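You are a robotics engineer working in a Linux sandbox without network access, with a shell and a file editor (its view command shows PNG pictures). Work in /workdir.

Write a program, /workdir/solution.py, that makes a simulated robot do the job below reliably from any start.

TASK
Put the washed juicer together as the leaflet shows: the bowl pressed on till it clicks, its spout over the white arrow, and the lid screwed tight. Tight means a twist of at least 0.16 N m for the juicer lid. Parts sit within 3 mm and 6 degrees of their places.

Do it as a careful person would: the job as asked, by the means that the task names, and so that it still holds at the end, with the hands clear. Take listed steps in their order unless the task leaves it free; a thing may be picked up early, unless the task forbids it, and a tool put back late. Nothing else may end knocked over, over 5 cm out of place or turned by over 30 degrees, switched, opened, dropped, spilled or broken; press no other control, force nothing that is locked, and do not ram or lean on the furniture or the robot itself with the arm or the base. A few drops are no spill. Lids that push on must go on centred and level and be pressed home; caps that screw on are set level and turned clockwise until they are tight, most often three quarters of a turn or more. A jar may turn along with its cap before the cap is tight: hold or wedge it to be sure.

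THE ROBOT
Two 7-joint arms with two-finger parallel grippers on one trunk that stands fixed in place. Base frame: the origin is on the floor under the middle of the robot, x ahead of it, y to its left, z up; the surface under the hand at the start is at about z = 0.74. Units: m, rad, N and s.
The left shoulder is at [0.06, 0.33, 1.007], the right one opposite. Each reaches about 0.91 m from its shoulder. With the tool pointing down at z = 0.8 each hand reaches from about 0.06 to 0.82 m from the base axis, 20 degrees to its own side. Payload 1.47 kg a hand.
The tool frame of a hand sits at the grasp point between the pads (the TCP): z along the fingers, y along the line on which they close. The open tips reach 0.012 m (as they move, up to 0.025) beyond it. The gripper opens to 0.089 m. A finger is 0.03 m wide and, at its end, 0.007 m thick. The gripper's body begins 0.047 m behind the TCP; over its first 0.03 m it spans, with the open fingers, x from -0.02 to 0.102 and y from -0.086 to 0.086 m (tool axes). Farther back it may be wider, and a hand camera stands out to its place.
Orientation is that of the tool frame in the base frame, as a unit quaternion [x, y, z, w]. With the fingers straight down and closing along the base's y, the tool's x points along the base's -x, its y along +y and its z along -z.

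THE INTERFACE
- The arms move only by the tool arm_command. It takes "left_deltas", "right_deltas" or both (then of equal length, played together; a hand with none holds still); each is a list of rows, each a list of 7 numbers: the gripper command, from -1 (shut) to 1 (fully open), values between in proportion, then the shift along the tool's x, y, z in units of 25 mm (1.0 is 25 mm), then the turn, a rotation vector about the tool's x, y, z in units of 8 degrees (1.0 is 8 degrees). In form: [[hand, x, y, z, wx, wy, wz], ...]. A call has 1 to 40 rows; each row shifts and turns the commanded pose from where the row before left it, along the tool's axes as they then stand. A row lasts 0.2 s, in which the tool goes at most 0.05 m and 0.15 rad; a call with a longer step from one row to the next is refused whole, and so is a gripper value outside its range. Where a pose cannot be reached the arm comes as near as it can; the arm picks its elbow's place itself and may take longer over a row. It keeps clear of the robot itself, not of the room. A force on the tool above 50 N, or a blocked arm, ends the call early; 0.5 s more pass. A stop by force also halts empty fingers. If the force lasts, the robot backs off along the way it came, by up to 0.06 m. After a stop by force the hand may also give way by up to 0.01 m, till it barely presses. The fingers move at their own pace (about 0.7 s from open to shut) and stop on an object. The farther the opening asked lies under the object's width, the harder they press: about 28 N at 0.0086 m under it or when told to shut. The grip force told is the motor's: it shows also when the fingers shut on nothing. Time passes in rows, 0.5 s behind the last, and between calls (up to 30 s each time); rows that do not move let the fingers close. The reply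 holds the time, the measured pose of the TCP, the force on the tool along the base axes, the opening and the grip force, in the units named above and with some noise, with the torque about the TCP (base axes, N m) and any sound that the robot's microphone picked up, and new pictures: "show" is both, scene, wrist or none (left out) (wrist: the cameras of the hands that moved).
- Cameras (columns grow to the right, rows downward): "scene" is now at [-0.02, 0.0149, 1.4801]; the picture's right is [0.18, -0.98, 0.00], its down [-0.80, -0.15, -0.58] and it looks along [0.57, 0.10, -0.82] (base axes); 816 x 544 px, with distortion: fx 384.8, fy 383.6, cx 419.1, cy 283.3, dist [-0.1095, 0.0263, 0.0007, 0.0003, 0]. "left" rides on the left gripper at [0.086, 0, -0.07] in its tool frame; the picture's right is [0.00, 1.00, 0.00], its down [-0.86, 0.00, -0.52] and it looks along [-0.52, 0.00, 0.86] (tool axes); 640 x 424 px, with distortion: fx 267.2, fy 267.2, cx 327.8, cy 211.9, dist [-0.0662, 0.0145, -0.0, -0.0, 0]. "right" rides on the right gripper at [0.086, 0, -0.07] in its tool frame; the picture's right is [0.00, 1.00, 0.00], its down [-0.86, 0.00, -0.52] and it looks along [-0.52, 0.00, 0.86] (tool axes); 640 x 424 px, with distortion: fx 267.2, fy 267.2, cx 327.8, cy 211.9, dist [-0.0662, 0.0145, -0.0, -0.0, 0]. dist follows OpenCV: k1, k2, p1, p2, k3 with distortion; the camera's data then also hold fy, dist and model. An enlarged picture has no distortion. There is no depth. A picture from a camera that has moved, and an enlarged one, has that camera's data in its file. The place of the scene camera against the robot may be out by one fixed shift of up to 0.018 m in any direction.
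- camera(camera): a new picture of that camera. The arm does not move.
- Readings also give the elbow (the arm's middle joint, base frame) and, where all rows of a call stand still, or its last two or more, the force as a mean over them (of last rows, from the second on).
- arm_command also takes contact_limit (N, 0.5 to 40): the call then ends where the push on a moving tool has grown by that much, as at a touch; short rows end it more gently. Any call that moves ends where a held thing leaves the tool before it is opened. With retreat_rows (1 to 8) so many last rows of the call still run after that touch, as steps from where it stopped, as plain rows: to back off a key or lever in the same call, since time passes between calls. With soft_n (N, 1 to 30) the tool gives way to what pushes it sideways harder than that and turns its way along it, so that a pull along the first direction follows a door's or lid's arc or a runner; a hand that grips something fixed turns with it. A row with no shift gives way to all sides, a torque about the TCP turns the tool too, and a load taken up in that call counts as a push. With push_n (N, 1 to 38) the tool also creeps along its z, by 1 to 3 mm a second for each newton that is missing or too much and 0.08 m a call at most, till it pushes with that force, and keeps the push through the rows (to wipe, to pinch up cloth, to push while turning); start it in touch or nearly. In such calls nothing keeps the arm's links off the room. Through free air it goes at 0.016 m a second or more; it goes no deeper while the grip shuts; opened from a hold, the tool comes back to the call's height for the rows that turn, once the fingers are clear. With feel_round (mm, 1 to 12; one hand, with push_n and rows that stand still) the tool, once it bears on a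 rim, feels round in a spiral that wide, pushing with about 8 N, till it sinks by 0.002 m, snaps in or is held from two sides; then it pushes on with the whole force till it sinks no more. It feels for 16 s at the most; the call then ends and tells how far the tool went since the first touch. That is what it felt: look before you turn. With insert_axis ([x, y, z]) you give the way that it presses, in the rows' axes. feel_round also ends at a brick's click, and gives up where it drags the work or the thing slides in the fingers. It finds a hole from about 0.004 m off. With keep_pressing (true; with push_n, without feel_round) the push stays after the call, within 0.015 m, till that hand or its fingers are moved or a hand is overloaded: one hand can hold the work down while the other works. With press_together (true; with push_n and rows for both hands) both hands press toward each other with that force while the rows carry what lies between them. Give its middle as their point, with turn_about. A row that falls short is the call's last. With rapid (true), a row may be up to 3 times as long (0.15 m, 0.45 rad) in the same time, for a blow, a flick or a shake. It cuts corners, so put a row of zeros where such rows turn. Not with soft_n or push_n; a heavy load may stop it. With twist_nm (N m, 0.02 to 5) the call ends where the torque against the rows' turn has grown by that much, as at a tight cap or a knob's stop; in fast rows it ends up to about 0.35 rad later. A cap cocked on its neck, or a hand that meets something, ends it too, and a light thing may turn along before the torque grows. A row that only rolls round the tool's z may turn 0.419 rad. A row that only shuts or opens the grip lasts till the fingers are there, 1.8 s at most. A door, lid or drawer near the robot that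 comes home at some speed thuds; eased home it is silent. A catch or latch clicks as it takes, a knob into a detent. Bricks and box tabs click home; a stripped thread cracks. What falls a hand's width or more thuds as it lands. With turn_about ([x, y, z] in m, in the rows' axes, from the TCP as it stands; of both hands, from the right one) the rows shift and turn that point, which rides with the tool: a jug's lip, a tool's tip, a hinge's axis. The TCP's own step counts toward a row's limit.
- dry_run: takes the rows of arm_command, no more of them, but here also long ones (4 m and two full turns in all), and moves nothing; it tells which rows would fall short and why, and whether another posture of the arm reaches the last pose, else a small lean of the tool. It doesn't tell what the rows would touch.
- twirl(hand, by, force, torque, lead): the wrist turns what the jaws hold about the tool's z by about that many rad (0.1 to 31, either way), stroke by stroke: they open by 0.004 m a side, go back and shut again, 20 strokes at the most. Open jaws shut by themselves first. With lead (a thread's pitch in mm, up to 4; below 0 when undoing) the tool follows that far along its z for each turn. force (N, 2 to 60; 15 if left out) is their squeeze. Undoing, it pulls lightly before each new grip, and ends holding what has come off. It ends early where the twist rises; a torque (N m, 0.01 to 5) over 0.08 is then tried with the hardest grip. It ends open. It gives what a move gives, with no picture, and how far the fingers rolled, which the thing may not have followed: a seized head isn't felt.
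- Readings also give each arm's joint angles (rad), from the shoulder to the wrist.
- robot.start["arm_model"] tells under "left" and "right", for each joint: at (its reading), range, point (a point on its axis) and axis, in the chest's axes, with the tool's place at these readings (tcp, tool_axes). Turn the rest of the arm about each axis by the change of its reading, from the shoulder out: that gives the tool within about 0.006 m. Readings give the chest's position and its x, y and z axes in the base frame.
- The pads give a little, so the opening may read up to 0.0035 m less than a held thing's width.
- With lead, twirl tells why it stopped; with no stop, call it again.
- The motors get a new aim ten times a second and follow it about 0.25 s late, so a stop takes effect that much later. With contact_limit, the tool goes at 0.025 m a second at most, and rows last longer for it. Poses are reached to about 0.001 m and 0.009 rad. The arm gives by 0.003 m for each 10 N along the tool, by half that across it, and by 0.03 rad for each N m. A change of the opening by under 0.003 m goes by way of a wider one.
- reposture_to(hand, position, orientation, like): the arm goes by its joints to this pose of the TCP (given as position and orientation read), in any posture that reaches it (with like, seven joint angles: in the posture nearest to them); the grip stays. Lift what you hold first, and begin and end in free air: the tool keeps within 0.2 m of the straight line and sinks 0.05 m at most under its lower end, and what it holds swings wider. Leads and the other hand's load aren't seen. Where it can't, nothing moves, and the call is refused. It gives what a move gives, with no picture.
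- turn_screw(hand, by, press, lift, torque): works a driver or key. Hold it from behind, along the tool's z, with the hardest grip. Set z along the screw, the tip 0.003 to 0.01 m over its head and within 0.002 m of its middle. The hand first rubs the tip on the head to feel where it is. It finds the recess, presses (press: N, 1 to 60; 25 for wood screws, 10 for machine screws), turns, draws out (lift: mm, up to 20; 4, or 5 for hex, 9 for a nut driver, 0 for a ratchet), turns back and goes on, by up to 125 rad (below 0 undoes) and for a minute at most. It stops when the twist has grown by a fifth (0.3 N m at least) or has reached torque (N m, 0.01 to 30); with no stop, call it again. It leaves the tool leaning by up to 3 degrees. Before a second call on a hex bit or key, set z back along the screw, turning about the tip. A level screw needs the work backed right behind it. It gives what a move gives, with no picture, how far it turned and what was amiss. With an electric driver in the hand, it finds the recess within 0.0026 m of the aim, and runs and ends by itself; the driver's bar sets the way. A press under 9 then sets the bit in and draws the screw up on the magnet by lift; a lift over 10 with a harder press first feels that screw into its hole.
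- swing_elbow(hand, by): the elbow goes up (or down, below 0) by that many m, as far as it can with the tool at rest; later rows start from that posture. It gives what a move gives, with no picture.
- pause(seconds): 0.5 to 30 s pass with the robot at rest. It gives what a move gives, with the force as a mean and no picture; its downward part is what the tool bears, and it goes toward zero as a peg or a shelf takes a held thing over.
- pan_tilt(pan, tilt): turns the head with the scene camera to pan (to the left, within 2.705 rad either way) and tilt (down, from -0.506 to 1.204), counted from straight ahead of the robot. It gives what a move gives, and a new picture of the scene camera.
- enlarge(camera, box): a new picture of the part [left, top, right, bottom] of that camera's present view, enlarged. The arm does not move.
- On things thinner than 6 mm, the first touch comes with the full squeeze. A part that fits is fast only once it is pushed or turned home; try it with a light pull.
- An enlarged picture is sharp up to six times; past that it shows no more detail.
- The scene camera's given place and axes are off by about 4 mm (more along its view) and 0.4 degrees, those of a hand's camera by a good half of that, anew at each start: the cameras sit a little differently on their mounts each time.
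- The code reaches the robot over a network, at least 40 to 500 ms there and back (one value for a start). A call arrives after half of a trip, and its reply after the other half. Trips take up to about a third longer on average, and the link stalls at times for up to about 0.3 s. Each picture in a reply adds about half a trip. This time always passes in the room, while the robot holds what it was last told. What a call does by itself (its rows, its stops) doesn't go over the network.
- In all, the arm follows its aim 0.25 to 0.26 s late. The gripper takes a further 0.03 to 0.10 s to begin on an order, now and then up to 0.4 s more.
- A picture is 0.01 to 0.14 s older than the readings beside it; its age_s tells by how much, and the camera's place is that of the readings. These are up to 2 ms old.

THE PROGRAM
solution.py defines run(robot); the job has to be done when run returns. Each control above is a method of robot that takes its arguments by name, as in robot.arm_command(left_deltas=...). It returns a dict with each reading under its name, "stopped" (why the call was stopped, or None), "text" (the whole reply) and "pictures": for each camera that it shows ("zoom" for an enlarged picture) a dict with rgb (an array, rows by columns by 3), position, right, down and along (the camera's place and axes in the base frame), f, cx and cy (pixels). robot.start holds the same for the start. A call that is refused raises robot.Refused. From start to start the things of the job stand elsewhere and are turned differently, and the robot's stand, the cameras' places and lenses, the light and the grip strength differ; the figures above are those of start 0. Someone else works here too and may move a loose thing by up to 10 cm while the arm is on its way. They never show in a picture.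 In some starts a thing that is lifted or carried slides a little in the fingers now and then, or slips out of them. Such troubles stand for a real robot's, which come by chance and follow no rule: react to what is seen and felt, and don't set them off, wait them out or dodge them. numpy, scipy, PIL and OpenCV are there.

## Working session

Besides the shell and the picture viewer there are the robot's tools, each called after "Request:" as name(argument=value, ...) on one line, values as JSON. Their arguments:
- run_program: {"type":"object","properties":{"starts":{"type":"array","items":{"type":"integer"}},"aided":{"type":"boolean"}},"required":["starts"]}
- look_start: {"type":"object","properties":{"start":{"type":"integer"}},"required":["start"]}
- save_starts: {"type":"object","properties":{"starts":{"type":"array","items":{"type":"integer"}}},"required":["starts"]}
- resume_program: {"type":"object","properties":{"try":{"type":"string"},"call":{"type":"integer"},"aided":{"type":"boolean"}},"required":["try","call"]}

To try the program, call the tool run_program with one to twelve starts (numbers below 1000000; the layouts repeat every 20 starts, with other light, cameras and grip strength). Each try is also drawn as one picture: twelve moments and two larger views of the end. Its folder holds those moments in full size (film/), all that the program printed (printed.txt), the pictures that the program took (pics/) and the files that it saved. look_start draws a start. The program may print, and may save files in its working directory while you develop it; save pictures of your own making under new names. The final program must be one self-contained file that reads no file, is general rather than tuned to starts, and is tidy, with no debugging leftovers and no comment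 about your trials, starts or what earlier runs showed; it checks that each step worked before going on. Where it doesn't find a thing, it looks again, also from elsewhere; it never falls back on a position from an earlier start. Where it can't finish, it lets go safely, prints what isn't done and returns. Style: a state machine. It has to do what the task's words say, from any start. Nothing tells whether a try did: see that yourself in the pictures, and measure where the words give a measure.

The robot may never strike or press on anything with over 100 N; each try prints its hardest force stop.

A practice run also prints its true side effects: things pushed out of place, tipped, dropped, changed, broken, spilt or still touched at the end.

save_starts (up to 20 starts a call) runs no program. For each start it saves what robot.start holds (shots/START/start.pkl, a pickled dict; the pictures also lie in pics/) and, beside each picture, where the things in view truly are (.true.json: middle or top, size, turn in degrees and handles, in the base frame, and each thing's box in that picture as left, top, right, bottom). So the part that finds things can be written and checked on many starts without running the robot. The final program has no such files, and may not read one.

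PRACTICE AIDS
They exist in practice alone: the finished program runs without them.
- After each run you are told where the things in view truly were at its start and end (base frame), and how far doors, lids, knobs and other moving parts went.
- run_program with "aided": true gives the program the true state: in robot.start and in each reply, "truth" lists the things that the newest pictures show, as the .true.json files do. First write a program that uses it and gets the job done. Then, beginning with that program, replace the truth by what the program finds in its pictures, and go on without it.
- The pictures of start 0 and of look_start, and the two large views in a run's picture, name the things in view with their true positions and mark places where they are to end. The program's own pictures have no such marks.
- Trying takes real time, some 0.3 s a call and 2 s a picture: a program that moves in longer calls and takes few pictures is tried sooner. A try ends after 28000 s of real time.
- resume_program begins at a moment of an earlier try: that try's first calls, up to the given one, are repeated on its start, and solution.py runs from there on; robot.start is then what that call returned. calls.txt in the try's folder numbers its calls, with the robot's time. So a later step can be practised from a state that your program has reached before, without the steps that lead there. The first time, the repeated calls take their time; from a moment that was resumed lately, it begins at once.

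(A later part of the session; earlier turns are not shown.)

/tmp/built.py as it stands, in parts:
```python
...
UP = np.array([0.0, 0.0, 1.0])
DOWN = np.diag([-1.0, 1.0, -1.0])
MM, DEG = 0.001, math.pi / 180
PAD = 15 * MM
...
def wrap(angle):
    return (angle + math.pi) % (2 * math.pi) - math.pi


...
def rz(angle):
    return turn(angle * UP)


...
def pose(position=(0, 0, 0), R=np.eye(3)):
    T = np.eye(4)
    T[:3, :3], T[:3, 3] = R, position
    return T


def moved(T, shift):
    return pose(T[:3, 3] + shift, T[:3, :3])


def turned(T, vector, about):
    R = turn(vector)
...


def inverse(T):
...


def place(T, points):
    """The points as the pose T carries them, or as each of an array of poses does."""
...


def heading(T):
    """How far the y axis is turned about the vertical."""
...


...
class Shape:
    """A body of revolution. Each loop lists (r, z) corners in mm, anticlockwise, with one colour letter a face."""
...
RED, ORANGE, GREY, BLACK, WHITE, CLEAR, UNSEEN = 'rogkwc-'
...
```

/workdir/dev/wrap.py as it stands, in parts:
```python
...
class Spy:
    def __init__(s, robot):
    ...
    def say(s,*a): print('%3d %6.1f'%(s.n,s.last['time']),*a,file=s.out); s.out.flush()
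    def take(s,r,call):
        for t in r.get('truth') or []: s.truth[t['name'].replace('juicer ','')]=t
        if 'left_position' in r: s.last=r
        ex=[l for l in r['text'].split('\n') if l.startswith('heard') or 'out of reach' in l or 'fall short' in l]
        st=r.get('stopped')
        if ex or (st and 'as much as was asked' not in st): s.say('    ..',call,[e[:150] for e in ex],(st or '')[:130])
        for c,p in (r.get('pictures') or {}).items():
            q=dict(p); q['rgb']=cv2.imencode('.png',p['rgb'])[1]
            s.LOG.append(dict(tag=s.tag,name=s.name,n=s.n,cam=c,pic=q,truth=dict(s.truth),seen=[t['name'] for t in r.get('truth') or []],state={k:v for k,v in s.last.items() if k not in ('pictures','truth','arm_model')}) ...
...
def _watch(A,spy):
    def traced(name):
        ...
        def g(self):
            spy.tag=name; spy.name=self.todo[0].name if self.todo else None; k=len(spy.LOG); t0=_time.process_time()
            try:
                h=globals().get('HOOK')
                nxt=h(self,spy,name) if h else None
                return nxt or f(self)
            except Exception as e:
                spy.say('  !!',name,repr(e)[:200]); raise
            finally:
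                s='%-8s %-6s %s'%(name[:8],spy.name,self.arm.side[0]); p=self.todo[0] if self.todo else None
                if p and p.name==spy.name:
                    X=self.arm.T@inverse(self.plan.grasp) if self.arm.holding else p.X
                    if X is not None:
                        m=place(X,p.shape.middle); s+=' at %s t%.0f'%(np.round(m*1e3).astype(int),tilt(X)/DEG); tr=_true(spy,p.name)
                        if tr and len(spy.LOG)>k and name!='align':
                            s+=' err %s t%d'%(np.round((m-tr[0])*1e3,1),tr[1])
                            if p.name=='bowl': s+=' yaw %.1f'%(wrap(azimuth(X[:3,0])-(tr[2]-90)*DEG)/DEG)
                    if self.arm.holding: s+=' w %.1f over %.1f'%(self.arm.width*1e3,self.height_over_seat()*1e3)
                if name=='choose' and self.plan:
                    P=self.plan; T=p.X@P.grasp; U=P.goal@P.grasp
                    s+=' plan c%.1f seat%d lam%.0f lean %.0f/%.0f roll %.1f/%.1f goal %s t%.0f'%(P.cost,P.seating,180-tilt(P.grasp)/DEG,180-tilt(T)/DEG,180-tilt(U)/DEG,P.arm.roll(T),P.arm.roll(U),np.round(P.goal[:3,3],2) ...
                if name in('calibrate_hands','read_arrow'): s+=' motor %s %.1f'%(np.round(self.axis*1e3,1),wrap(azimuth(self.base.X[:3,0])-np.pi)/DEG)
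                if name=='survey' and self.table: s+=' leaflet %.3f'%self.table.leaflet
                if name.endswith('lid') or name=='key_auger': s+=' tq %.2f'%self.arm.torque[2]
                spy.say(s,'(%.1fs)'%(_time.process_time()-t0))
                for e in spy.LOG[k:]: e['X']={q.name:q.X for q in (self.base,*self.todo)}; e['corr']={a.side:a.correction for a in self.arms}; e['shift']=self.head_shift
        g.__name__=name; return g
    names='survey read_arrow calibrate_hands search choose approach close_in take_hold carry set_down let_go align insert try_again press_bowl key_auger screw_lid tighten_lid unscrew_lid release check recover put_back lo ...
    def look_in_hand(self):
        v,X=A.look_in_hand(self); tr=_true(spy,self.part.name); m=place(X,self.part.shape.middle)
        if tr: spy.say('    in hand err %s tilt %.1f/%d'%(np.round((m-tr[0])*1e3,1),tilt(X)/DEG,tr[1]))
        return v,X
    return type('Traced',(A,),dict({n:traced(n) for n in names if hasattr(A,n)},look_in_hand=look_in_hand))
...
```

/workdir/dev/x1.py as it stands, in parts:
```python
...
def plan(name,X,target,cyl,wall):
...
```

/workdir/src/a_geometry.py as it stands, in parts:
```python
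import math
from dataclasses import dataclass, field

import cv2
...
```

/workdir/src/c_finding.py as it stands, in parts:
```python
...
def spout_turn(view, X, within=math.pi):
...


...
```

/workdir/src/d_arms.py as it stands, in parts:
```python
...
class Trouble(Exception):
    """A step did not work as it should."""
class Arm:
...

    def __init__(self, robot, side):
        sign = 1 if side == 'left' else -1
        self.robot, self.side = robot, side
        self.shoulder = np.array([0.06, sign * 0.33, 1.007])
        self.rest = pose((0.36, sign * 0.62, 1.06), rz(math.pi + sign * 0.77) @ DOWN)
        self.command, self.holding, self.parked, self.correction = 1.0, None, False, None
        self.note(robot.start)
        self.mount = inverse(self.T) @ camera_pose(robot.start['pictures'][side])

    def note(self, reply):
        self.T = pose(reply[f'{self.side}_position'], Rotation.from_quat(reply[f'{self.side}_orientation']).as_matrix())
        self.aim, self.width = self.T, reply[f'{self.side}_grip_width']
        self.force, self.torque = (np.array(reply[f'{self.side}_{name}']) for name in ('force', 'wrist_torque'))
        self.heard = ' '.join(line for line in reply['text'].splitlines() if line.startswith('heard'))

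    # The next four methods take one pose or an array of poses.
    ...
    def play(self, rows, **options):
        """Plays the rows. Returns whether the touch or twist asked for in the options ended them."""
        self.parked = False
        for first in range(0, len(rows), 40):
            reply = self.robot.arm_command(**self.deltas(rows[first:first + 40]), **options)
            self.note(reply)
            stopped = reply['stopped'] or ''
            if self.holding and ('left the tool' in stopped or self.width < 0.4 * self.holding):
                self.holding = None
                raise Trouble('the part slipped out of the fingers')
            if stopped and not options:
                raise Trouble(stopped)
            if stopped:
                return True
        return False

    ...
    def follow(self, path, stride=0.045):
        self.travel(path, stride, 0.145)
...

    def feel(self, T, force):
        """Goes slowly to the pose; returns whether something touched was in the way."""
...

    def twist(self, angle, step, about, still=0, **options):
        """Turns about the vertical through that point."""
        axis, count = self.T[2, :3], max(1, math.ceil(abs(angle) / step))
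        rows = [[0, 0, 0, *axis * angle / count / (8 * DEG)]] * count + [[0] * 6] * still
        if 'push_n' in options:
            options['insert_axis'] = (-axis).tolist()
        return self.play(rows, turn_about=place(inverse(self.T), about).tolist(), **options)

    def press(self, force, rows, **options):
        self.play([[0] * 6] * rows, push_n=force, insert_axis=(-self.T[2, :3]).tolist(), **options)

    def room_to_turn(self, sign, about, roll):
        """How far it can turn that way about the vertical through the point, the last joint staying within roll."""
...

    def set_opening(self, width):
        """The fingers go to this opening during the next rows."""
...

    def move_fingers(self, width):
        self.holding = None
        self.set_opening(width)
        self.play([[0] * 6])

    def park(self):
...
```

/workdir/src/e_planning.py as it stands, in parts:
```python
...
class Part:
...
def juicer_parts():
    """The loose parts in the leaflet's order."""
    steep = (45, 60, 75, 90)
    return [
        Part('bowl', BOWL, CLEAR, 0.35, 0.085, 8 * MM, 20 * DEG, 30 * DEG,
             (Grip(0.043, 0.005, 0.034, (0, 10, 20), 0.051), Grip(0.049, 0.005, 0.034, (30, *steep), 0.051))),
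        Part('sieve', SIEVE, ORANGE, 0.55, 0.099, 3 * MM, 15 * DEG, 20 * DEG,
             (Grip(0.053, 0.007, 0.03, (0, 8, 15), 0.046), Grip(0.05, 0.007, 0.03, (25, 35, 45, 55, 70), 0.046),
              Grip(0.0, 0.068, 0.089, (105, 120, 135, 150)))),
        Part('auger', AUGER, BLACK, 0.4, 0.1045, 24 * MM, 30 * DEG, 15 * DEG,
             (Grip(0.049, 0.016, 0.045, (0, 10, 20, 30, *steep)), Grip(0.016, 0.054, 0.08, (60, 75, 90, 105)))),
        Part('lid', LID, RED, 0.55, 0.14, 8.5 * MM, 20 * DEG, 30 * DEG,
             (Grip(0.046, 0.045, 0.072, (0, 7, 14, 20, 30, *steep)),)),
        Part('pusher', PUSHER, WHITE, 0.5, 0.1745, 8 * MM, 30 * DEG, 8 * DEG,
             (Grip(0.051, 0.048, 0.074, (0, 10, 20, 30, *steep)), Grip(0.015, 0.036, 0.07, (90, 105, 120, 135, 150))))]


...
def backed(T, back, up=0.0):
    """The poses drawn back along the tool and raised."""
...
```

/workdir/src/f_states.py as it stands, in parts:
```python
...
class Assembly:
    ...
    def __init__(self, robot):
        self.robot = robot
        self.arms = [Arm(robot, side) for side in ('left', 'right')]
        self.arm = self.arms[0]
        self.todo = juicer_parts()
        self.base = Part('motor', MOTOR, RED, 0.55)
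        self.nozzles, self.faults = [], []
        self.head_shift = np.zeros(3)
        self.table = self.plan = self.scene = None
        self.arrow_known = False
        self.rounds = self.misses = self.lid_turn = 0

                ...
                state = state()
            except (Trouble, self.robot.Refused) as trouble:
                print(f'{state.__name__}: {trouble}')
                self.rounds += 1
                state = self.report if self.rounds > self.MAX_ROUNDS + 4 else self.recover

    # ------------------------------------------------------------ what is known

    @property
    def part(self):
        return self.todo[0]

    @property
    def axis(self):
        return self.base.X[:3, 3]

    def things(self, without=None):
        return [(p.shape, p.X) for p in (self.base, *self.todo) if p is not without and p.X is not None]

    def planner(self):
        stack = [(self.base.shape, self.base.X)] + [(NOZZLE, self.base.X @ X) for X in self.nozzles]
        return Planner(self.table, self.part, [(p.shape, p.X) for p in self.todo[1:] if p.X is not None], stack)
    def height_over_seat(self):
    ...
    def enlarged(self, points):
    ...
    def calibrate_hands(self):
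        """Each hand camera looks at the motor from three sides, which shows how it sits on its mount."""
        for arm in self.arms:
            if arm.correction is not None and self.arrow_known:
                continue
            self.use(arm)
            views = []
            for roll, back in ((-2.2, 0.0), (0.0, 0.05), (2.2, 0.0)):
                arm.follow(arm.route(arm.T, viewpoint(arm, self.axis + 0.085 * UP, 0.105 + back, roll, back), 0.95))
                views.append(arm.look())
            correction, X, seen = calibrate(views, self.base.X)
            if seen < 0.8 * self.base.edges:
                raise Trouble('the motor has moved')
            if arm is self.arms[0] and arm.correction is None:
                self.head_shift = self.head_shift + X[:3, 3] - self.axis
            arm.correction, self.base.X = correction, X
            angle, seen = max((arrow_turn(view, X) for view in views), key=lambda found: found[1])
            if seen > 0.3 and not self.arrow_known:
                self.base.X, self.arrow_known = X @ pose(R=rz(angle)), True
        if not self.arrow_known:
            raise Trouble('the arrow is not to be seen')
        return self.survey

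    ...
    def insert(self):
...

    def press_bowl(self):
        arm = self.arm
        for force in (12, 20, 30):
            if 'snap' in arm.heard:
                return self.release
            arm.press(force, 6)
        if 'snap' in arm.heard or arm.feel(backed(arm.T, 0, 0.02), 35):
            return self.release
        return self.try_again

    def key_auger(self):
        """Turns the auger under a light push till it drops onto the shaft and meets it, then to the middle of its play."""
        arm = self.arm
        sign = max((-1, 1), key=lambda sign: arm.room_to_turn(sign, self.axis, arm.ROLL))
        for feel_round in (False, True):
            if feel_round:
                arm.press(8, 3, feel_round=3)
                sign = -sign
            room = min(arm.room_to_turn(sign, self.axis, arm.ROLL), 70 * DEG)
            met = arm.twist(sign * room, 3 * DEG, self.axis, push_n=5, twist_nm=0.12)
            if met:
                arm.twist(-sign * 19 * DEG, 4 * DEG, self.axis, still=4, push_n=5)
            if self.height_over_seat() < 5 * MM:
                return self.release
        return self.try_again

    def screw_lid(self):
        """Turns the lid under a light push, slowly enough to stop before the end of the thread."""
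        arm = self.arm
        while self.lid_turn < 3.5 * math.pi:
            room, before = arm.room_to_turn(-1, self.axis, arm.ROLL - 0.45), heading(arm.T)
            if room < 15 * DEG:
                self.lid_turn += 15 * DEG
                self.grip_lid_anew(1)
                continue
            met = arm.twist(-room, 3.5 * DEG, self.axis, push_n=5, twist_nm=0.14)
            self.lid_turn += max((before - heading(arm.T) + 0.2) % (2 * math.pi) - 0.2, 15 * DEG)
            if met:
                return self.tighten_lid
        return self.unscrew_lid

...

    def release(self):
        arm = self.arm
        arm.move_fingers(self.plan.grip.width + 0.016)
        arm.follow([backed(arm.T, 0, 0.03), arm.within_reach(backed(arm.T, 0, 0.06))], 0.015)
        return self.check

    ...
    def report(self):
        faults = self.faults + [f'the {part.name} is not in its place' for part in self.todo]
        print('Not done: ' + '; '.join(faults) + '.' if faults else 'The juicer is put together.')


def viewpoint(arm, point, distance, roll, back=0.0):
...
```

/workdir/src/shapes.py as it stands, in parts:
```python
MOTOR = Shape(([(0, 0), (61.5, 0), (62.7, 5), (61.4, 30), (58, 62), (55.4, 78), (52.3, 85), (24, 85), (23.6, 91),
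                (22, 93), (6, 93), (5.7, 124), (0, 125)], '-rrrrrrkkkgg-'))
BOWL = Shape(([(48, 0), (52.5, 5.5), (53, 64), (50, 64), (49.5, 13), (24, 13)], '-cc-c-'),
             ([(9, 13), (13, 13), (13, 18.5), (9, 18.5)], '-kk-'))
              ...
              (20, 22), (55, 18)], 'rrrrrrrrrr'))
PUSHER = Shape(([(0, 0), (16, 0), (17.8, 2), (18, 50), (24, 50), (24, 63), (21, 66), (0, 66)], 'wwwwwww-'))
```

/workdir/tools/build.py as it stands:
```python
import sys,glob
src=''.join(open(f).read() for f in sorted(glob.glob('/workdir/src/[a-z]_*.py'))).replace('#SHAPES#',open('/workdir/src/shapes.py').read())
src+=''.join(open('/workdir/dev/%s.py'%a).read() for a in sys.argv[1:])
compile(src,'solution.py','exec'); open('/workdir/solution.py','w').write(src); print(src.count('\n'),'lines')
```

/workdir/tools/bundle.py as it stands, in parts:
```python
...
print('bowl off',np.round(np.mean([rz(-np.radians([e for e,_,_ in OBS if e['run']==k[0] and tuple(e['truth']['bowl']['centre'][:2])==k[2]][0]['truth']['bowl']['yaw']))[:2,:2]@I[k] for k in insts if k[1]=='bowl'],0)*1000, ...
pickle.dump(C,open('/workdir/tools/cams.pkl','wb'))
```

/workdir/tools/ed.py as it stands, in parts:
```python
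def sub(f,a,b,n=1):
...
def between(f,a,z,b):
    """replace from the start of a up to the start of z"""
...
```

```bash
cd /workdir && grep -n -v "survey\|choose\|approach\|close_in" runs/026_start6/trace.txt | cut -c1-170 | sed -n 10,70p
```

```text
15: 44  102.2 insert   bowl   l at [620  26 857] t1 w 4.5 over 0.1 (0.0s)
16: 44  102.2 press_bo bowl   l at [620  26 857] t1 w 4.5 over 0.1 (0.0s)
17: 46  105.6 release  bowl   l at [726 305 772] t0 (0.0s)
18: 47  105.6 check    bowl   l (0.1s)
23: 62  136.3 take_hol sieve  r at [ 692 -130  780] t0 err [0.3 0.2 0.5] t1 w 7.9 over -91.0 (0.1s)
24: 64  140.8 carry    sieve  r at [548  24 937] t0 w 7.9 over 66.1 (0.0s)
25: 65  140.8     in hand err [-0.7  1.   0.3] tilt 1.4/1
26: 67  143.6     in hand err [-0.   0.5  0.1] tilt 0.4/0
27: 68  145.3 align    sieve  r at [620  25 932] t0 w 7.9 over 61.5 (0.3s)
28: 69  149.8 insert   sieve  r at [620  25 870] t0 w 7.9 over -0.8 (0.0s)
29: 71  152.9 release  sieve  r at [ 692 -129  772] t0 (0.0s)
30: 72  152.9 check    sieve  r (0.1s)
35: 87  183.4 take_hol auger  l at [480 -31 782] t1 err [ 0.5 -0.4 -0.4] t0 w 15.8 over -95.9 (0.1s)
36: 89  188.2 carry    auger  l at [558  61 949] t1 w 15.8 over 71.2 (0.0s)
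37: 90  188.2     in hand err [-0.7 -0.6 -0. ] tilt 1.0/0
38: 92  191.1     in hand err [-0.3 -0.2  0.6] tilt 1.1/0
39: 93  192.8 align    auger  l at [620  25 945] t1 w 15.8 over 67.5 (0.2s)
40: 94  197.5 insert   auger  l at [620  26 877] t1 w 15.8 over -0.4 (0.0s)
41: 95  200.8     .. arm_command [] stopped in row 12 (left hand): the torque grew by the amount asked; the commanded pose is now the measured one
42: 96  203.4 key_auge auger  l at [621  25 877] t1 w 15.8 over -0.4 tq -0.01 (0.0s)
43: 98  207.1 release  auger  l at [480 -32 773] t0 (0.0s)
44: 99  207.1 check    auger  l (0.1s)
49:114  234.1 take_hol lid    l at [468 280 790] t0 err [-0.3  1.1  0.4] t0 w 44.2 over -132.1 (0.1s)
50:116  238.5 carry    lid    l at [560  60 967] t0 w 43.4 over 44.5 (0.0s)
51:117  238.5     in hand err [-0.4 -1.   1.2] tilt 0.8/1
52:119  241.2     in hand err [ 0.1 -0.7  0.8] tilt 1.0/0
53:120  242.8 align    lid    l at [620  25 963] t1 w 43.4 over 40.1 (0.2s)
54:121  245.8 insert   lid    l at [621  26 929] t1 w 43.1 over 6.8 (0.0s)
55:127  275.2     .. arm_command ['heard: pop'] 
56:128  282.3     .. arm_command [] stopped in row 28 (left hand): the torque grew by the amount asked; the commanded pose is now the measured one
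57:128  282.3 screw_li lid    l at [621  25 925] t1 w 43.6 over 2.2 tq -0.08 (0.0s)
58:140  304.6 tighten_ lid    l at [621  25 925] t1 w 43.6 over 2.3 tq 0.10 (0.0s)
59:141  306.3     .. arm_command [] stopped in row 4 (left hand): the torque grew by the amount asked; the commanded pose is now the measured one
60:141  306.3 screw_li lid    l at [621  24 925] t1 w 43.6 over 2.2 tq 0.01 (0.0s)
61:153  328.6 tighten_ lid    l at [621  24 924] t1 w 43.6 over 2.0 tq -0.02 (0.0s)
62:158  342.1     .. arm_command [] stopped in row 3 (left hand): the torque grew by the amount asked; the commanded pose is now the measured one
63:158  342.1 screw_li lid    l at [617  24 927] t2 w 45.0 over 4.2 tq -0.05 (0.0s)
64:170  364.7 tighten_ lid    l at [618  26 927] t2 w 45.0 over 4.1 tq -0.02 (0.1s)
65:171  366.2     .. arm_command [] stopped in row 3 (left hand): the torque grew by the amount asked; the commanded pose is now the measured one
66:171  366.2 screw_li lid    l at [619  25 926] t2 w 45.0 over 3.8 tq -0.04 (0.0s)
67:183  388.6 tighten_ lid    l at [620  25 926] t1 w 45.0 over 3.1 tq 0.05 (0.1s)
68:184  390.4     .. arm_command [] stopped in row 4 (left hand): the torque grew by the amount asked; the commanded pose is now the measured one
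69:184  390.4 screw_li lid    l at [620  25 925] t2 w 45.0 over 3.0 tq -0.08 (0.0s)
70:196  412.6 tighten_ lid    l at [620  25 926] t2 w 45.0 over 3.1 tq 0.15 (0.1s)
71:197  421.9     .. arm_command [] stopped in row 27 (left hand): the torque grew by the amount asked; the commanded pose is now the measured one
72:197  421.9 screw_li lid    l at [619  25 924] t1 w 43.5 over 1.3 tq -0.04 (0.0s)
73:209  444.0 tighten_ lid    l at [620  24 924] t1 w 43.5 over 1.3 tq -0.01 (0.0s)
74:210  445.6     .. arm_command [] stopped in row 3 (left hand): the torque grew by the amount asked; the commanded pose is now the measured one
75:210  445.6 screw_li lid    l at [620  24 924] t1 w 43.5 over 1.3 tq -0.06 (0.0s)
76:222  468.8 tighten_ lid    l at [620  24 925] t1 w 43.5 over 2.3 tq 0.02 (0.0s)
77:223  470.4     .. arm_command [] stopped in row 4 (left hand): the torque grew by the amount asked; the commanded pose is now the measured one
78:223  470.4 screw_li lid    l at [620  24 924] t2 w 43.5 over 1.3 tq -0.06 (0.0s)
79:235  493.5 tighten_ lid    l at [621  23 924] t2 w 43.5 over 1.2 tq 0.16 (0.0s)
80:240  507.3     .. arm_command [] stopped in row 3 (left hand): the torque grew by the amount asked; the commanded pose is now the measured one
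81:240  507.3 screw_li lid    l at [620  24 924] t1 w 43.6 over 1.9 tq 0.00 (0.0s)
82:252  529.5 tighten_ lid    l at [620  25 924] t1 w 43.6 over 2.0 tq 0.10 (0.1s)
83:253  531.5     .. arm_command [] stopped in row 6 (left hand): the torque grew by the amount asked; the commanded pose is now the measured one
84:253  531.5 screw_li lid    l at [620  25 924] t1 w 43.6 over 1.9 tq -0.10 (0.0s)
85:257  539.0     .. arm_command ['heard: snap'] 
86:258  540.8 tighten_ lid    l at [620  26 924] t1 w 43.6 over 1.8 tq 0.29 (0.0s)
87:260  544.9 release  lid    l at [468 279 783] t0 (0.0s)
```

```bash
cd /workdir && sed -n 120,129p runs/026_start6/calls.txt; cat > dev/e_lid.py <<'EOF'

def _arm(robot, side, command):
    a=Arm.__new__(Arm); sign=1 if side=='left' else -1
    a.robot,a.side=robot,side; a.shoulder=np.array([0.06,sign*0.33,1.007]); a.command,a.holding,a.parked,a.correction=command,None,False,None
    a.note(robot.start); return a
def run(robot):
    a=_arm(robot,'left',-1.0); axis=np.array([0.620,0.025,0.74])
    def show(t):
        r=robot.camera(camera='scene')
        print(t,np.round(a.T[:3,3]*1e3,1),'h %.0f'%(heading(a.T)/DEG),np.round(a.T[:2,2]/DEG,1),'F',a.force,'tq',a.torque,a.heard,[(t['name'][7],np.round(np.array(t['centre'])*1e3).astype(int).tolist(),int(t['tilt'])) for t in r['truth'] if t['name'][7:] in ('lid',)])
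    show('start')
    for i in range(12):
        hit=a.twist(-21*DEG,3.5*DEG,axis,push_n=5,twist_nm=0.14)
        show('hit' if hit else 'go')
        if hit or 'pop' in a.heard: break
EOF
python3 tools/build.py e_lid
```

```text
120 242.8 s arm_command
121 245.8 s arm_command
122 253.8 s arm_command
123 255.7 s arm_command
124 263.4 s arm_command
125 264.4 s arm_command
126 266.4 s arm_command
127 275.2 s arm_command
128 282.3 s arm_command
129 284.1 s arm_command
1491 lines
```

Request:
resume_program(try="026_start6", call=126, aided=true)

```text
start 6: the program ran to its end; ended at 280 s after 11 calls; force stops 0; side effects: jc lid is still touched; picture: runs/027_start6/film.png
truly, at the start (base frame, m): juicer sieve middle [0.692, -0.131, 0.771], turned -23.0 degrees; juicer auger middle [0.479, -0.032, 0.773], turned 4.0 degrees; juicer pusher middle [0.439, 0.072, 0.773], turned -86.0 degrees; juicer bowl middle [0.709, 0.289, 0.772], turned -70.0 degrees; juicer lid middle [0.469, 0.28, 0.782], turned 139.0 degrees; juicer motor middle [0.62, 0.025, 0.802], turned -90.0 degrees; blue bottle hood middle [0.515, 0.415, 0.762], turned 90.0 degrees; pink bottle hood middle [0.605, 0.415, 0.762], turned 90.0 degrees; yellow bottle collar middle [0.505, 0.505, 0.751], turned 90.0 degrees
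truly, at the end (base frame, m): juicer sieve middle [0.621, 0.026, 0.87], turned -40.0 degrees; juicer auger middle [0.62, 0.025, 0.877], turned 87.0 degrees; juicer pusher middle [0.439, 0.072, 0.773], turned -86.0 degrees; juicer bowl middle [0.6, 0.014, 0.857], turned -91.0 degrees; juicer lid middle [0.621, 0.025, 0.924], turned -126.0 degrees; juicer motor middle [0.62, 0.025, 0.802], turned -90.0 degrees; juicer leaflet middle [0.944, 0.053, 0.873], turned -93.0 degrees; filter seal middle [0.58, -0.765, 0.76], turned 90.0 degrees; mineral cartridge middle [0.655, -0.625, 0.785], turned 90.0 degrees; filter seal middle [0.58, -0.84, 0.76], turned 90.0 degrees; pink bottle hood middle [0.605, 0.415, 0.762], turned 90.0 degrees; yellow bottle hood middle [0.695, 0.415, 0.762], turned 90.0 degrees; seal board middle [0.58, -0.84, 0.749], turned -90.0 degrees; sediment cartridge middle [0.705, -0.555, 0.785], turned 90.0 degrees; blue bottle hood middle [0.515, 0.415, 0.762], turned 90.0 degrees
start [619.5  26.9 957.6] h -66 [-0.9 -0.5] F [-2.1 -0.5 -0.2] tq [ 0.02 -0.03  0.03]  [('l', [620, 25, 925], 0)]
go [620.3  27.  957.4] h -87 [-0.9 -0.3] F [-5.2 -0.4  4.5] tq [-0.01 -0.16 -0.01]  [('l', [620, 25, 925], 0)]
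go [621.3  26.6 957. ] h -108 [-1. -0.] F [-5.7  0.5  3.6] tq [ 0.01 -0.23 -0.01]  [('l', [621, 25, 925], 0)]
go [622.1  26.3 956.4] h -129 [-1.   0.3] F [-5.2 -0.3  4.7] tq [ 0.05 -0.19  0.  ]  [('l', [621, 25, 925], 0)]
go [622.7  25.6 956.2] h -150 [-0.8  0.5] F [-4.6  2.3  5.5] tq [-0.26 -0.23  0.02]  [('l', [621, 25, 924], 0)]
go [623.7  25.2 955.9] h -171 [-0.7  0.7] F [-1.5 -0.1  4.1] tq [-0.14 -0.11  0.03] heard: pop [('l', [621, 25, 924], 0)]
```

```bash
cd /workdir && sed -i 's/hit=a.twist(-21\*DEG,3.5\*DEG,axis,push_n=5,twist_nm=0.14)/hit=a.twist(-28*DEG,3.5*DEG,axis,push_n=4,twist_nm=0.14,soft_n=1)/' dev/e_lid.py && python3 tools/build.py e_lid
```

```text
1491 lines
```

Request:
resume_program(try="026_start6", call=126, aided=true)

```text
start 6: the program ran to its end; ended at 291 s after 17 calls; force stops 0; side effects: jc lid is still touched; picture: runs/028_start6/film.png
truly, at the start (base frame, m): juicer sieve middle [0.692, -0.131, 0.771], turned -23.0 degrees; juicer auger middle [0.479, -0.032, 0.773], turned 4.0 degrees; juicer pusher middle [0.439, 0.072, 0.773], turned -86.0 degrees; juicer bowl middle [0.709, 0.289, 0.772], turned -70.0 degrees; juicer lid middle [0.469, 0.28, 0.782], turned 139.0 degrees; juicer motor middle [0.62, 0.025, 0.802], turned -90.0 degrees; blue bottle hood middle [0.515, 0.415, 0.762], turned 90.0 degrees; pink bottle hood middle [0.605, 0.415, 0.762], turned 90.0 degrees; yellow bottle collar middle [0.505, 0.505, 0.751], turned 90.0 degrees
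truly, at the end (base frame, m): juicer sieve middle [0.619, 0.026, 0.87], turned -40.0 degrees; juicer pusher middle [0.439, 0.072, 0.773], turned -86.0 degrees; juicer bowl middle [0.599, 0.014, 0.857], turned -90.0 degrees; juicer lid middle [0.62, 0.025, 0.922], turned 121.0 degrees; juicer motor middle [0.62, 0.025, 0.802], turned -90.0 degrees; juicer leaflet middle [0.944, 0.053, 0.873], turned -93.0 degrees; filter seal middle [0.58, -0.765, 0.76], turned 90.0 degrees; mineral cartridge middle [0.655, -0.625, 0.785], turned 90.0 degrees; filter seal middle [0.58, -0.84, 0.76], turned 90.0 degrees; pink bottle hood middle [0.605, 0.415, 0.762], turned 90.0 degrees; yellow bottle hood middle [0.695, 0.415, 0.762], turned 90.0 degrees; seal board middle [0.58, -0.84, 0.749], turned -90.0 degrees; sediment cartridge middle [0.705, -0.555, 0.785], turned 90.0 degrees; blue bottle hood middle [0.515, 0.415, 0.762], turned 90.0 degrees
start [619.5  26.9 957.6] h -66 [-0.9 -0.5] F [-2.1 -0.5 -0.2] tq [ 0.02 -0.03  0.03]  [('l', [620, 25, 925], 0)]
go [620.5  27.  957.2] h -94 [-0.8 -0.1] F [-5.1  0.2  4.9] tq [ 0.03 -0.21  0.01]  [('l', [620, 25, 925], 0)]
go [621.2  26.4 956.6] h -122 [-0.5  0.2] F [ 0.9 -0.9  3.2] tq [0.05 0.14 0.01]  [('l', [620, 25, 925], 0)]
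go [621.7  25.7 955.8] h -150 [-0.3  0.5] F [ 1.2 -1.5  4.1] tq [0.01 0.13 0.02]  [('l', [620, 25, 924], 0)]
go [622.   24.7 955.5] h -178 [-0.2  0.6] F [0.6 1.6 3.7] tq [-0.19  0.04  0.01]  [('l', [620, 25, 924], 0)]
go [621.9  23.9 955.1] h 154 [-0.1  0.5] F [ 1.9 -0.6  3.5] tq [0.07 0.11 0.03]  [('l', [620, 25, 923], 0)]
go [621.2  23.2 954.5] h 126 [0.1 0.6] F [ 1.3 -0.9  3.2] tq [0.07 0.05 0.02]  [('l', [620, 25, 923], 0)]
go [620.1  22.9 954. ] h 98 [0.2 0.6] F [ 1.2 -1.7  2.7] tq [0.05 0.07 0.04]  [('l', [620, 25, 922], 0)]
hit [619.2  22.7 953.7] h 76 [0.4 0.9] F [-0.3 -0.6  0.5] tq [ 0.01  0.05 -0.15]  [('l', [620, 25, 922], 0)]
```

```bash
cd /workdir && cat > dev/e_lid.py <<'EOF'

def _arm(robot, side, command):
    a=Arm.__new__(Arm); sign=1 if side=='left' else -1
    a.robot,a.side=robot,side; a.shoulder=np.array([0.06,sign*0.33,1.007]); a.command,a.holding,a.parked,a.correction=command,None,False,None
    a.note(robot.start); return a
def run(robot):
    a=_arm(robot,'left',-1.0); axis=np.array([0.620,0.025,0.74])
    def show(t): print(t,np.round(a.T[:3,3]*1e3,1),'h %.0f'%(heading(a.T)/DEG),np.round(a.T[:2,2]/DEG,1),'F',a.force,'tq',a.torque,a.heard)
    def still(n,**o): a.play([[0]*6]*n,**o); show('still%d %s'%(n,o))
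    show('start'); still(3); still(4,soft_n=1); still(4,soft_n=1)
    print('offset on purpose'); a.follow([moved(a.T,[0,0.0006,0])]); still(3); still(4,soft_n=1); still(4,soft_n=1,push_n=4); still(3)
    print('about tcp')
    for ang in (14,28,56):
        ax=a.T[2,:3]; n=int(ang/3.5)
        a.play([[0,0,0,*ax*-3.5/8]]*n,push_n=4,twist_nm=0.14,soft_n=1); show(ang)
    print('about a point 3 mm off')
    for ang in (14,28,56):
        a.twist(-ang*DEG,3.5*DEG,axis+[0.003,0,0],push_n=4,twist_nm=0.14,soft_n=1); show(ang)
EOF
python3 tools/build.py e_lid
```

```text
1494 lines
```

Request:
resume_program(try="026_start6", call=126)

```text
start 6: the program ran to its end; ended at 295 s after 14 calls; force stops 0; side effects: jc lid is still touched; picture: runs/029_start6/film.png
truly, at the start (base frame, m): juicer sieve middle [0.692, -0.131, 0.771], turned -23.0 degrees; juicer auger middle [0.479, -0.032, 0.773], turned 4.0 degrees; juicer pusher middle [0.439, 0.072, 0.773], turned -86.0 degrees; juicer bowl middle [0.709, 0.289, 0.772], turned -70.0 degrees; juicer lid middle [0.469, 0.28, 0.782], turned 139.0 degrees; juicer motor middle [0.62, 0.025, 0.802], turned -90.0 degrees; blue bottle hood middle [0.515, 0.415, 0.762], turned 90.0 degrees; pink bottle hood middle [0.605, 0.415, 0.762], turned 90.0 degrees; yellow bottle collar middle [0.505, 0.505, 0.751], turned 90.0 degrees
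truly, at the end (base frame, m): juicer sieve middle [0.619, 0.026, 0.87], turned -40.0 degrees; juicer pusher middle [0.439, 0.072, 0.773], turned -86.0 degrees; juicer bowl middle [0.599, 0.014, 0.857], turned -90.0 degrees; juicer lid middle [0.62, 0.025, 0.922], turned 143.0 degrees; juicer motor middle [0.62, 0.025, 0.802], turned -90.0 degrees; juicer leaflet middle [0.944, 0.053, 0.873], turned -93.0 degrees; filter seal middle [0.58, -0.765, 0.76], turned 90.0 degrees; mineral cartridge middle [0.655, -0.625, 0.785], turned 90.0 degrees; filter seal middle [0.58, -0.84, 0.76], turned 90.0 degrees; pink bottle hood middle [0.605, 0.415, 0.762], turned 90.0 degrees; yellow bottle hood middle [0.695, 0.415, 0.762], turned 90.0 degrees; seal board middle [0.58, -0.84, 0.749], turned -90.0 degrees; sediment cartridge middle [0.705, -0.555, 0.785], turned 90.0 degrees; blue bottle hood middle [0.515, 0.415, 0.762], turned 90.0 degrees
start [619.5  26.9 957.6] h -66 [-0.9 -0.5] F [-2.1 -0.5 -0.2] tq [ 0.02 -0.03  0.03] 
still3 {} [619.5  26.9 957.6] h -66 [-0.9 -0.5] F [-2.6 -1.   1.1] tq [ 0.   -0.05  0.02] 
still4 {'soft_n': 1} [619.5  26.9 957.6] h -66 [-0.9 -0.5] F [-1.2 -0.3  0. ] tq [ 0.04 -0.08 -0.04] 
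still4 {'soft_n': 1} [619.5  26.9 957.6] h -66 [-0.9 -0.5] F [ 0.  -0.3  0.5] tq [ 0.03 -0.04  0.  ] 
offset on purpose
still3 {} [619.4  26.9 957.6] h -66 [-0.9 -0.5] F [ 0.6 -2.  -0.4] tq [ 0.03 -0.08  0.04] 
still4 {'soft_n': 1} [619.5  26.9 957.6] h -66 [-0.9 -0.5] F [-0.5 -0.1  0.3] tq [ 0.01 -0.07 -0.02] 
still4 {'soft_n': 1, 'push_n': 4} [619.4  26.9 957.6] h -66 [-0.7 -0.5] F [ 0.6 -0.2  4. ] tq [ 0.08  0.05 -0.03] 
still3 {} [619.5  26.8 957.6] h -66 [-0.7 -0.5] F [ 0.  -0.1  3.8] tq [ 0.04 -0.15 -0.02] 
about tcp
14 [619.9  26.9 957.3] h -80 [-0.7 -0.5] F [ 0.5 -0.6  3. ] tq [ 0.05 -0.14  0.09] 
28 [621.   26.8 956.8] h -108 [-0.5  0.2] F [ 0.4 -0.3  3.2] tq [ 0.06 -0.15  0.03] 
56 [621.8  25.3 955.8] h -164 [0.  0.5] F [ 1.  -0.4  2.2] tq [ 0.03 -0.13  0.03] 
about a point 3 mm off
14 [621.8  24.9 955.5] h -178 [0.1 0.5] F [-1.4 -1.4  3.2] tq [ 0.07 -0.06  0.02] 
28 [621.6  23.9 954.8] h 154 [0.3 0.2] F [ 3.3 -4.4  3.4] tq [0.03 0.02 0.03] 
56 [620.2  23.  953.9] h 98 [ 0.2 -0.1] F [ 1.  -3.9  3.1] tq [0.09 0.1  0.03]
```

```bash
cd /workdir && tail -2 runs/027_start6/calls.txt; cat > dev/e_lid2.py <<'EOF'

def _arm(robot, side, command):
    a=Arm.__new__(Arm); sign=1 if side=='left' else -1
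    a.robot,a.side=robot,side; a.shoulder=np.array([0.06,sign*0.33,1.007]); a.command,a.holding,a.parked,a.correction=command,None,False,None
    a.note(robot.start); return a
def run(robot):
    a=_arm(robot,'left',-1.0)
    def show(t):
        r=robot.camera(camera='scene')
        print(t,np.round(a.T[:3,3]*1e3,1),'F',a.force,'tq',a.torque,a.heard,[(t['name'][7],np.round(np.array(t['centre'])*1e3).astype(int).tolist(),int(t['tilt']),t['yaw']) for t in r['truth'] if t['name'][7:] in ('bowl',)])
    show('start')
    a.press(10,6,soft_n=1); show('press')
    for up in (0.008,0.014,0.02):
        if 'snap' in a.heard: break
        z=a.T.copy()
        a.follow([backed(a.T,0,up)],0.004); show('up')
        a.feel(backed(z,0,-0.003),6); show('down')
        if 'snap' in a.heard: break
        a.press(12,6,soft_n=1); show('press')
    print('offset grips')
    a.command=1.0
    for off in (0.005,0.008):
        a.move_fingers(0.063)
        T=pose([0.620,0.025,0.955],rz(heading(a.T)+80*DEG)@DOWN); T=moved(T,off*T[:3,0]); a.follow([T])
        a.set_opening(0); a.play([[0]*6]*4,soft_n=1); show('grip')
        for ang in (14,28):
            ax=a.T[2,:3]; n=int(ang/3.5)
            a.play([[0,0,0,*ax*-3.5/8]]*n,push_n=4,twist_nm=0.14,soft_n=1); show(ang)
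EOF
python3 tools/build.py e_lid2
```

```text
136 279.1 s arm_command
137 279.5 s camera
1504 lines
```

Request:
resume_program(try="027_start6", call=136, aided=true)

```text
start 6: the program ran to its end; ended at 312 s after 23 calls; force stops 0; side effects: jc lid is still touched; picture: runs/030_start6/film.png
truly, at the start (base frame, m): juicer sieve middle [0.692, -0.131, 0.771], turned -23.0 degrees; juicer auger middle [0.479, -0.032, 0.773], turned 4.0 degrees; juicer pusher middle [0.439, 0.072, 0.773], turned -86.0 degrees; juicer bowl middle [0.709, 0.289, 0.772], turned -70.0 degrees; juicer lid middle [0.469, 0.28, 0.782], turned 139.0 degrees; juicer motor middle [0.62, 0.025, 0.802], turned -90.0 degrees; blue bottle hood middle [0.515, 0.415, 0.762], turned 90.0 degrees; pink bottle hood middle [0.605, 0.415, 0.762], turned 90.0 degrees; yellow bottle collar middle [0.505, 0.505, 0.751], turned 90.0 degrees
truly, at the end (base frame, m): juicer sieve middle [0.619, 0.026, 0.87], turned -40.0 degrees; juicer pusher middle [0.439, 0.072, 0.773], turned -86.0 degrees; juicer bowl middle [0.598, 0.014, 0.857], turned -91.0 degrees; juicer lid middle [0.62, 0.025, 0.922], turned 150.0 degrees; juicer motor middle [0.62, 0.025, 0.802], turned -90.0 degrees; juicer leaflet middle [0.944, 0.053, 0.873], turned -93.0 degrees; filter seal middle [0.58, -0.765, 0.76], turned 90.0 degrees; mineral cartridge middle [0.655, -0.625, 0.785], turned 90.0 degrees; pink bottle hood middle [0.605, 0.415, 0.762], turned 90.0 degrees; yellow bottle hood middle [0.695, 0.415, 0.762], turned 90.0 degrees; filter seal middle [0.58, -0.84, 0.76], turned 90.0 degrees; blue bottle hood middle [0.515, 0.415, 0.762], turned 90.0 degrees; seal board middle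 [0.58, -0.84, 0.749], turned -90.0 degrees; sediment cartridge middle [0.705, -0.555, 0.785], turned 90.0 degrees
start [623.6  25.1 955.9] F [-1.5 -0.1  3.4] tq [-0.15 -0.14  0.04] heard: pop [('b', [600, 14, 857], 0, -91.0)]
press [622.9  25.2 955.6] F [ 1.1 -1.8 10. ] tq [0.01 0.02 0.  ]  [('b', [599, 14, 857], 0, -91.0)]
up [620.5  23.5 957.3] F [ 0.4  0.5 -1. ] tq [-0.07 -0.13 -0.05]  [('b', [598, 14, 858], 1, -91.0)]
down [622.1  25.  955.3] F [-0.6  0.   0.3] tq [-0.15  0.   -0.03] heard: snap [('b', [598, 14, 857], 0, -91.0)]
offset grips
grip [620.3  31.6 954.4] F [-0.3 -0.5 -0.1] tq [ 0.02  0.01 -0.05]  [('b', [598, 14, 857], 0, -91.0)]
14 [621.7  31.3 954.2] F [ 2.6 -0.2  2.2] tq [0.01 0.15 0.07]  [('b', [598, 14, 857], 0, -91.0)]
28 [624.5  29.9 953.8] F [ 2.8 -2.5  4.1] tq [0.02 0.   0.04]  [('b', [598, 14, 857], 0, -91.0)]
grip [614.3  32.7 951.9] F [-0.7  0.5  0.3] tq [0.04 0.   0.02]  [('b', [598, 14, 857], 0, -91.0)]
14 [616.1  33.8 951.3] F [3.5 0.4 4.4] tq [-0.06  0.14  0.07]  [('b', [598, 14, 857], 0, -91.0)]
28 [620.8  34.8 950.8] F [4.  0.6 3.3] tq [ 0.01 -0.08  0.05]  [('b', [598, 14, 857], 0, -91.0)]
```

```bash
cd /workdir && python3 - <<'EOF'
import sys; sys.path.insert(0,'/workdir/tools')
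from ed import *
sub('d','''    def __init__(self, robot, side):
        sign = 1 if side == 'left' else -1
        self.robot, self.side = robot, side
''','''    def __init__(self, robot, side, sounds):
        sign = 1 if side == 'left' else -1
        self.robot, self.side, self.sounds = robot, side, sounds
''')
sub('d','''        self.heard = ' '.join(line for line in reply['text'].splitlines() if line.startswith('heard'))
''','''        for line in reply['text'].splitlines():
            if line.startswith('heard'):
                self.sounds += re.findall('snap|pop', line)
''')
sub('a','import math\nfrom dataclasses import dataclass, field','import math\nimport re\nfrom dataclasses import dataclass')
sub('d','''            if stopped and not options:
''','''            if stopped and 'asked' not in stopped and 'feel_round' not in options:
''')
between('d','    def twist(','    def press(','''    def twist(self, angle, step, about, still=0, **options):
        """Turns about the vertical through that point. A soft tool finds a centre close by on its own."""
        axis, count = self.T[2, :3], max(1, math.ceil(abs(angle) / step))
        centre = place(inverse(self.T), [*about[:2], self.T[2, 3]])
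        if 'soft_n' not in options or np.linalg.norm(centre) > 3 * MM:
            options['turn_about'] = centre.tolist()
        if 'push_n' in options:
            options['insert_axis'] = (-axis).tolist()
        return self.play([[0, 0, 0, *axis * angle / count / (8 * DEG)]] * count + [[0] * 6] * still, **options)

''')
sub('d','''    def move_fingers(self, width):
        self.holding = None
        self.set_opening(width)
        self.play([[0] * 6])
''','''    def move_fingers(self, width, **options):
        self.holding = None
        self.set_opening(width)
        self.play([[0] * 6] * (3 if options else 1), **options)
''')
sub('f','''        self.arms = [Arm(robot, side) for side in ('left', 'right')]
''','''        self.sounds = []
        self.arms = [Arm(robot, side, self.sounds) for side in ('left', 'right')]
''')
sub('f','''    def things(self, without=None):''','''    @property
    def bowl_caught(self):
        """The bowl's catch snaps as it takes, and pops as it lets go."""
        return self.sounds[-1:] == ['snap']

    def things(self, without=None):''')
between('f','    def press_bowl(','    def release(','''    def press_bowl(self):
        for force in (12, 20, 30):
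            if not self.bowl_caught:
                self.arm.press(force, 6)
        return self.release if self.bowl_caught else self.try_again

    def key_auger(self):
        """Turns the auger under a light push till it drops onto the shaft and meets it, then back into its play."""
        arm = self.arm
        sign = max((-1, 1), key=lambda sign: arm.room_to_turn(sign, self.axis, arm.ROLL))
        for feel_round in (False, True):
            if feel_round:
                arm.press(8, 3, feel_round=3)
                sign = -sign
            room = min(arm.room_to_turn(sign, self.axis, arm.ROLL), 70 * DEG)
            if arm.twist(sign * room, 3 * DEG, self.axis, push_n=5, soft_n=1, twist_nm=0.12):
                arm.twist(-sign * 19 * DEG, 4 * DEG, self.axis, still=4, push_n=5, soft_n=1)
            if self.height_over_seat() < 5 * MM:
                return self.release
        return self.try_again

    def screw_lid(self):
        """Turns the lid slowly under a light push. The hand gives way, since a side load levers the bowl off."""
        arm = self.arm
        while self.lid_turn < 4 * math.pi:
            if self.lid_turn > math.pi and not self.bowl_caught:
                return self.refit_bowl
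            if arm.room_to_turn(-1, self.axis, arm.ROLL - 0.4) < 15 * DEG:
                self.grip_lid_anew(1)
            room, before = arm.room_to_turn(-1, self.axis, arm.ROLL - 0.4), heading(arm.T)
            met = arm.twist(-room, 3.5 * DEG, self.axis, push_n=5, soft_n=1, twist_nm=0.14)
            self.lid_turn += max((before - heading(arm.T) + 0.2) % (2 * math.pi) - 0.2, 30 * DEG)
            if met:
                return self.tighten_lid
        return self.unscrew_lid

    def tighten_lid(self):
        arm = self.arm
        for _ in range(12):
            if not self.bowl_caught:
                break
            if arm.room_to_turn(-1, self.axis, arm.ROLL) < 4 * DEG:
                self.grip_lid_anew(1)
            arm.twist(-2 * DEG, DEG, self.axis, still=3)
            if arm.torque[2] + np.cross(arm.T[:3, 3] - self.axis, arm.force)[2] > self.TIGHT:
                return self.release if self.height_over_seat() < 3.5 * MM else self.unscrew_lid
        return self.screw_lid

    def unscrew_lid(self):
        arm = self.arm
        while self.lid_turn > -0.5:
            if arm.room_to_turn(1, self.axis, arm.ROLL - 0.4) < 15 * DEG:
                self.grip_lid_anew(-1)
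            room = min(arm.room_to_turn(1, self.axis, arm.ROLL - 0.4), self.lid_turn + 0.6)
            arm.twist(room, 3.5 * DEG, self.axis, push_n=2, soft_n=1)
            self.lid_turn -= max(room, 15 * DEG)
        self.lid_turn = 0.0
        return self.try_again

    def grip_lid_anew(self, sign):
        """Opens, turns the hand that way and shuts it again. After half a turn the fingers are centred as before."""
        arm, width = self.arm, self.plan.grip.width
        pads = place(arm.T, PAD * UP)
        angle = sign * min(arm.room_to_turn(sign, pads, arm.ROLL), math.pi)
        path = [turned(arm.T, share * angle * UP, pads) for share in np.linspace(0, 1, 23)]
        arm.move_fingers(width + 0.018)
        arm.follow(path)
        arm.follow(path[-1:])
        arm.move_fingers(0, soft_n=1)
        arm.holding = width

    def refit_bowl(self):
        """Lifts the loosened bowl a little by the lid, turns its spout back over the arrow and presses it on."""
        arm, low = self.arm, self.arm.T[2, 3]
        for _ in range(5):
            if arm.T[2, 3] < low + 3 * MM:
                arm.follow([backed(arm.T, 0, 4 * MM)])
        for _ in range(2):
            view = self.enlarged(place(self.base.X, 2 * MOTOR.cage - 0.04 * UP))
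            angle, seen = spout_turn(view, moved(self.base.X, MOTOR_TOP * UP))
            if seen > 0.3 and abs(angle) > 2 * DEG:
                back = -angle % (2 * math.pi)
                arm.twist(back if back < arm.room_to_turn(1, self.axis, arm.ROLL) else back - 2 * math.pi,
                          3.5 * DEG, self.axis, soft_n=1)
        arm.feel(backed(arm.T, 0, low - 4 * MM - arm.T[2, 3]), 6)
        if not self.bowl_caught:
            arm.press(12, 6, soft_n=1)
        if not self.bowl_caught:
            raise Trouble('the bowl has come off its catch')
        self.lid_turn = min(self.lid_turn, 2 * math.pi)
        return self.screw_lid

''')
sub('f',"MOTOR_TOP * UP","BOWL_SEAT * UP")
sub('e',"Part('bowl', BOWL, CLEAR, 0.35, 0.085,","Part('bowl', BOWL, CLEAR, 0.35, BOWL_SEAT,")
sub('src/shapes.py',"PUSHER = Shape(","PUSHER = Shape(")
s=open('src/shapes.py').read().rstrip('\n')+"\nBOWL_SEAT = 0.085"
open('src/shapes.py','w').write(s)
sub('f',"self.axis + 0.085 * UP","self.axis + BOWL_SEAT * UP")
sub('f',"""        faults = self.faults + [f'the {part.name} is not in its place' for part in self.todo]
""","""        faults = self.faults + [f'the {part.name} is not in its place' for part in self.todo]
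        if self.nozzles and not self.bowl_caught:
            faults.append('the bowl has come off its catch')
""")
sub('dev/wrap.py',"tighten_lid unscrew_lid","tighten_lid refit_bowl unscrew_lid")
sub('dev/wrap.py',"s+=' tq %.2f'%self.arm.torque[2]","s+=' tq %.2f F %s turn %.0f'%(self.arm.torque[2],self.arm.force,self.lid_turn/DEG)")
sub('dev/wrap.py',"        if ex or (st","        if s.tag in('screw_lid','key_auger','refit_bowl') and call=='arm_command':\n            h='left' if r['left_grip_width']<r['right_grip_width'] else 'right'; s.say('      f',r[h+'_force'],r[h+'_wrist_torque'],np.round(np.array(r[h+'_position'])*1e3,1))\n        if ex or (st")
EOF
python3 tools/build.py wrap
cat > tools/sumry.py <<'EOF'
import sys,glob,re,pickle,numpy as np
for d in sorted(glob.glob('/workdir/runs/%s*'%sys.argv[1])):
    try: t=open(d+'/trace.txt').read().split('\n')
    except Exception: continue
    ev=[re.sub(r'\s+',' ',l)[:130] for l in t if '!!' in l or 'pop' in l or 'try_agai' in l or 'limit at' in l or 'Traceback' in l or 'refit' in l or 'unscrew' in l or 'thud' in l or 'search' in l[:22]]
    F=[np.hypot(*eval(m)[:2]) for l in t for m in re.findall(r' f (\[.*?\])',l)]
    ih=[np.abs(np.array(m.split(),float)) for l in t for m in re.findall(r'in hand err \[(.*?)\]',l)]
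    tq=re.findall(r'tighten_.*over (\S+) tq (\S+).*turn (\d+)',"\n".join(t))
    pl=re.findall(r'choose +(\w)\w+ +(\w) .*seat(\d) lam(\d+)',"\n".join(t))
    print(d.split('/')[-1],t[-2].split()[:2],'Fmax %.1f'%max(F+[0]),'inhand',np.max(ih,0) if ih else '',tq,' '.join('%s%s%s%s'%(a,b.upper(),'' if c=='1' else '*',d if d!='0' else '') for a,b,c,d in pl))
    for e in ev[:8]: print('     ',e)
EOF
```

```text
1579 lines
```

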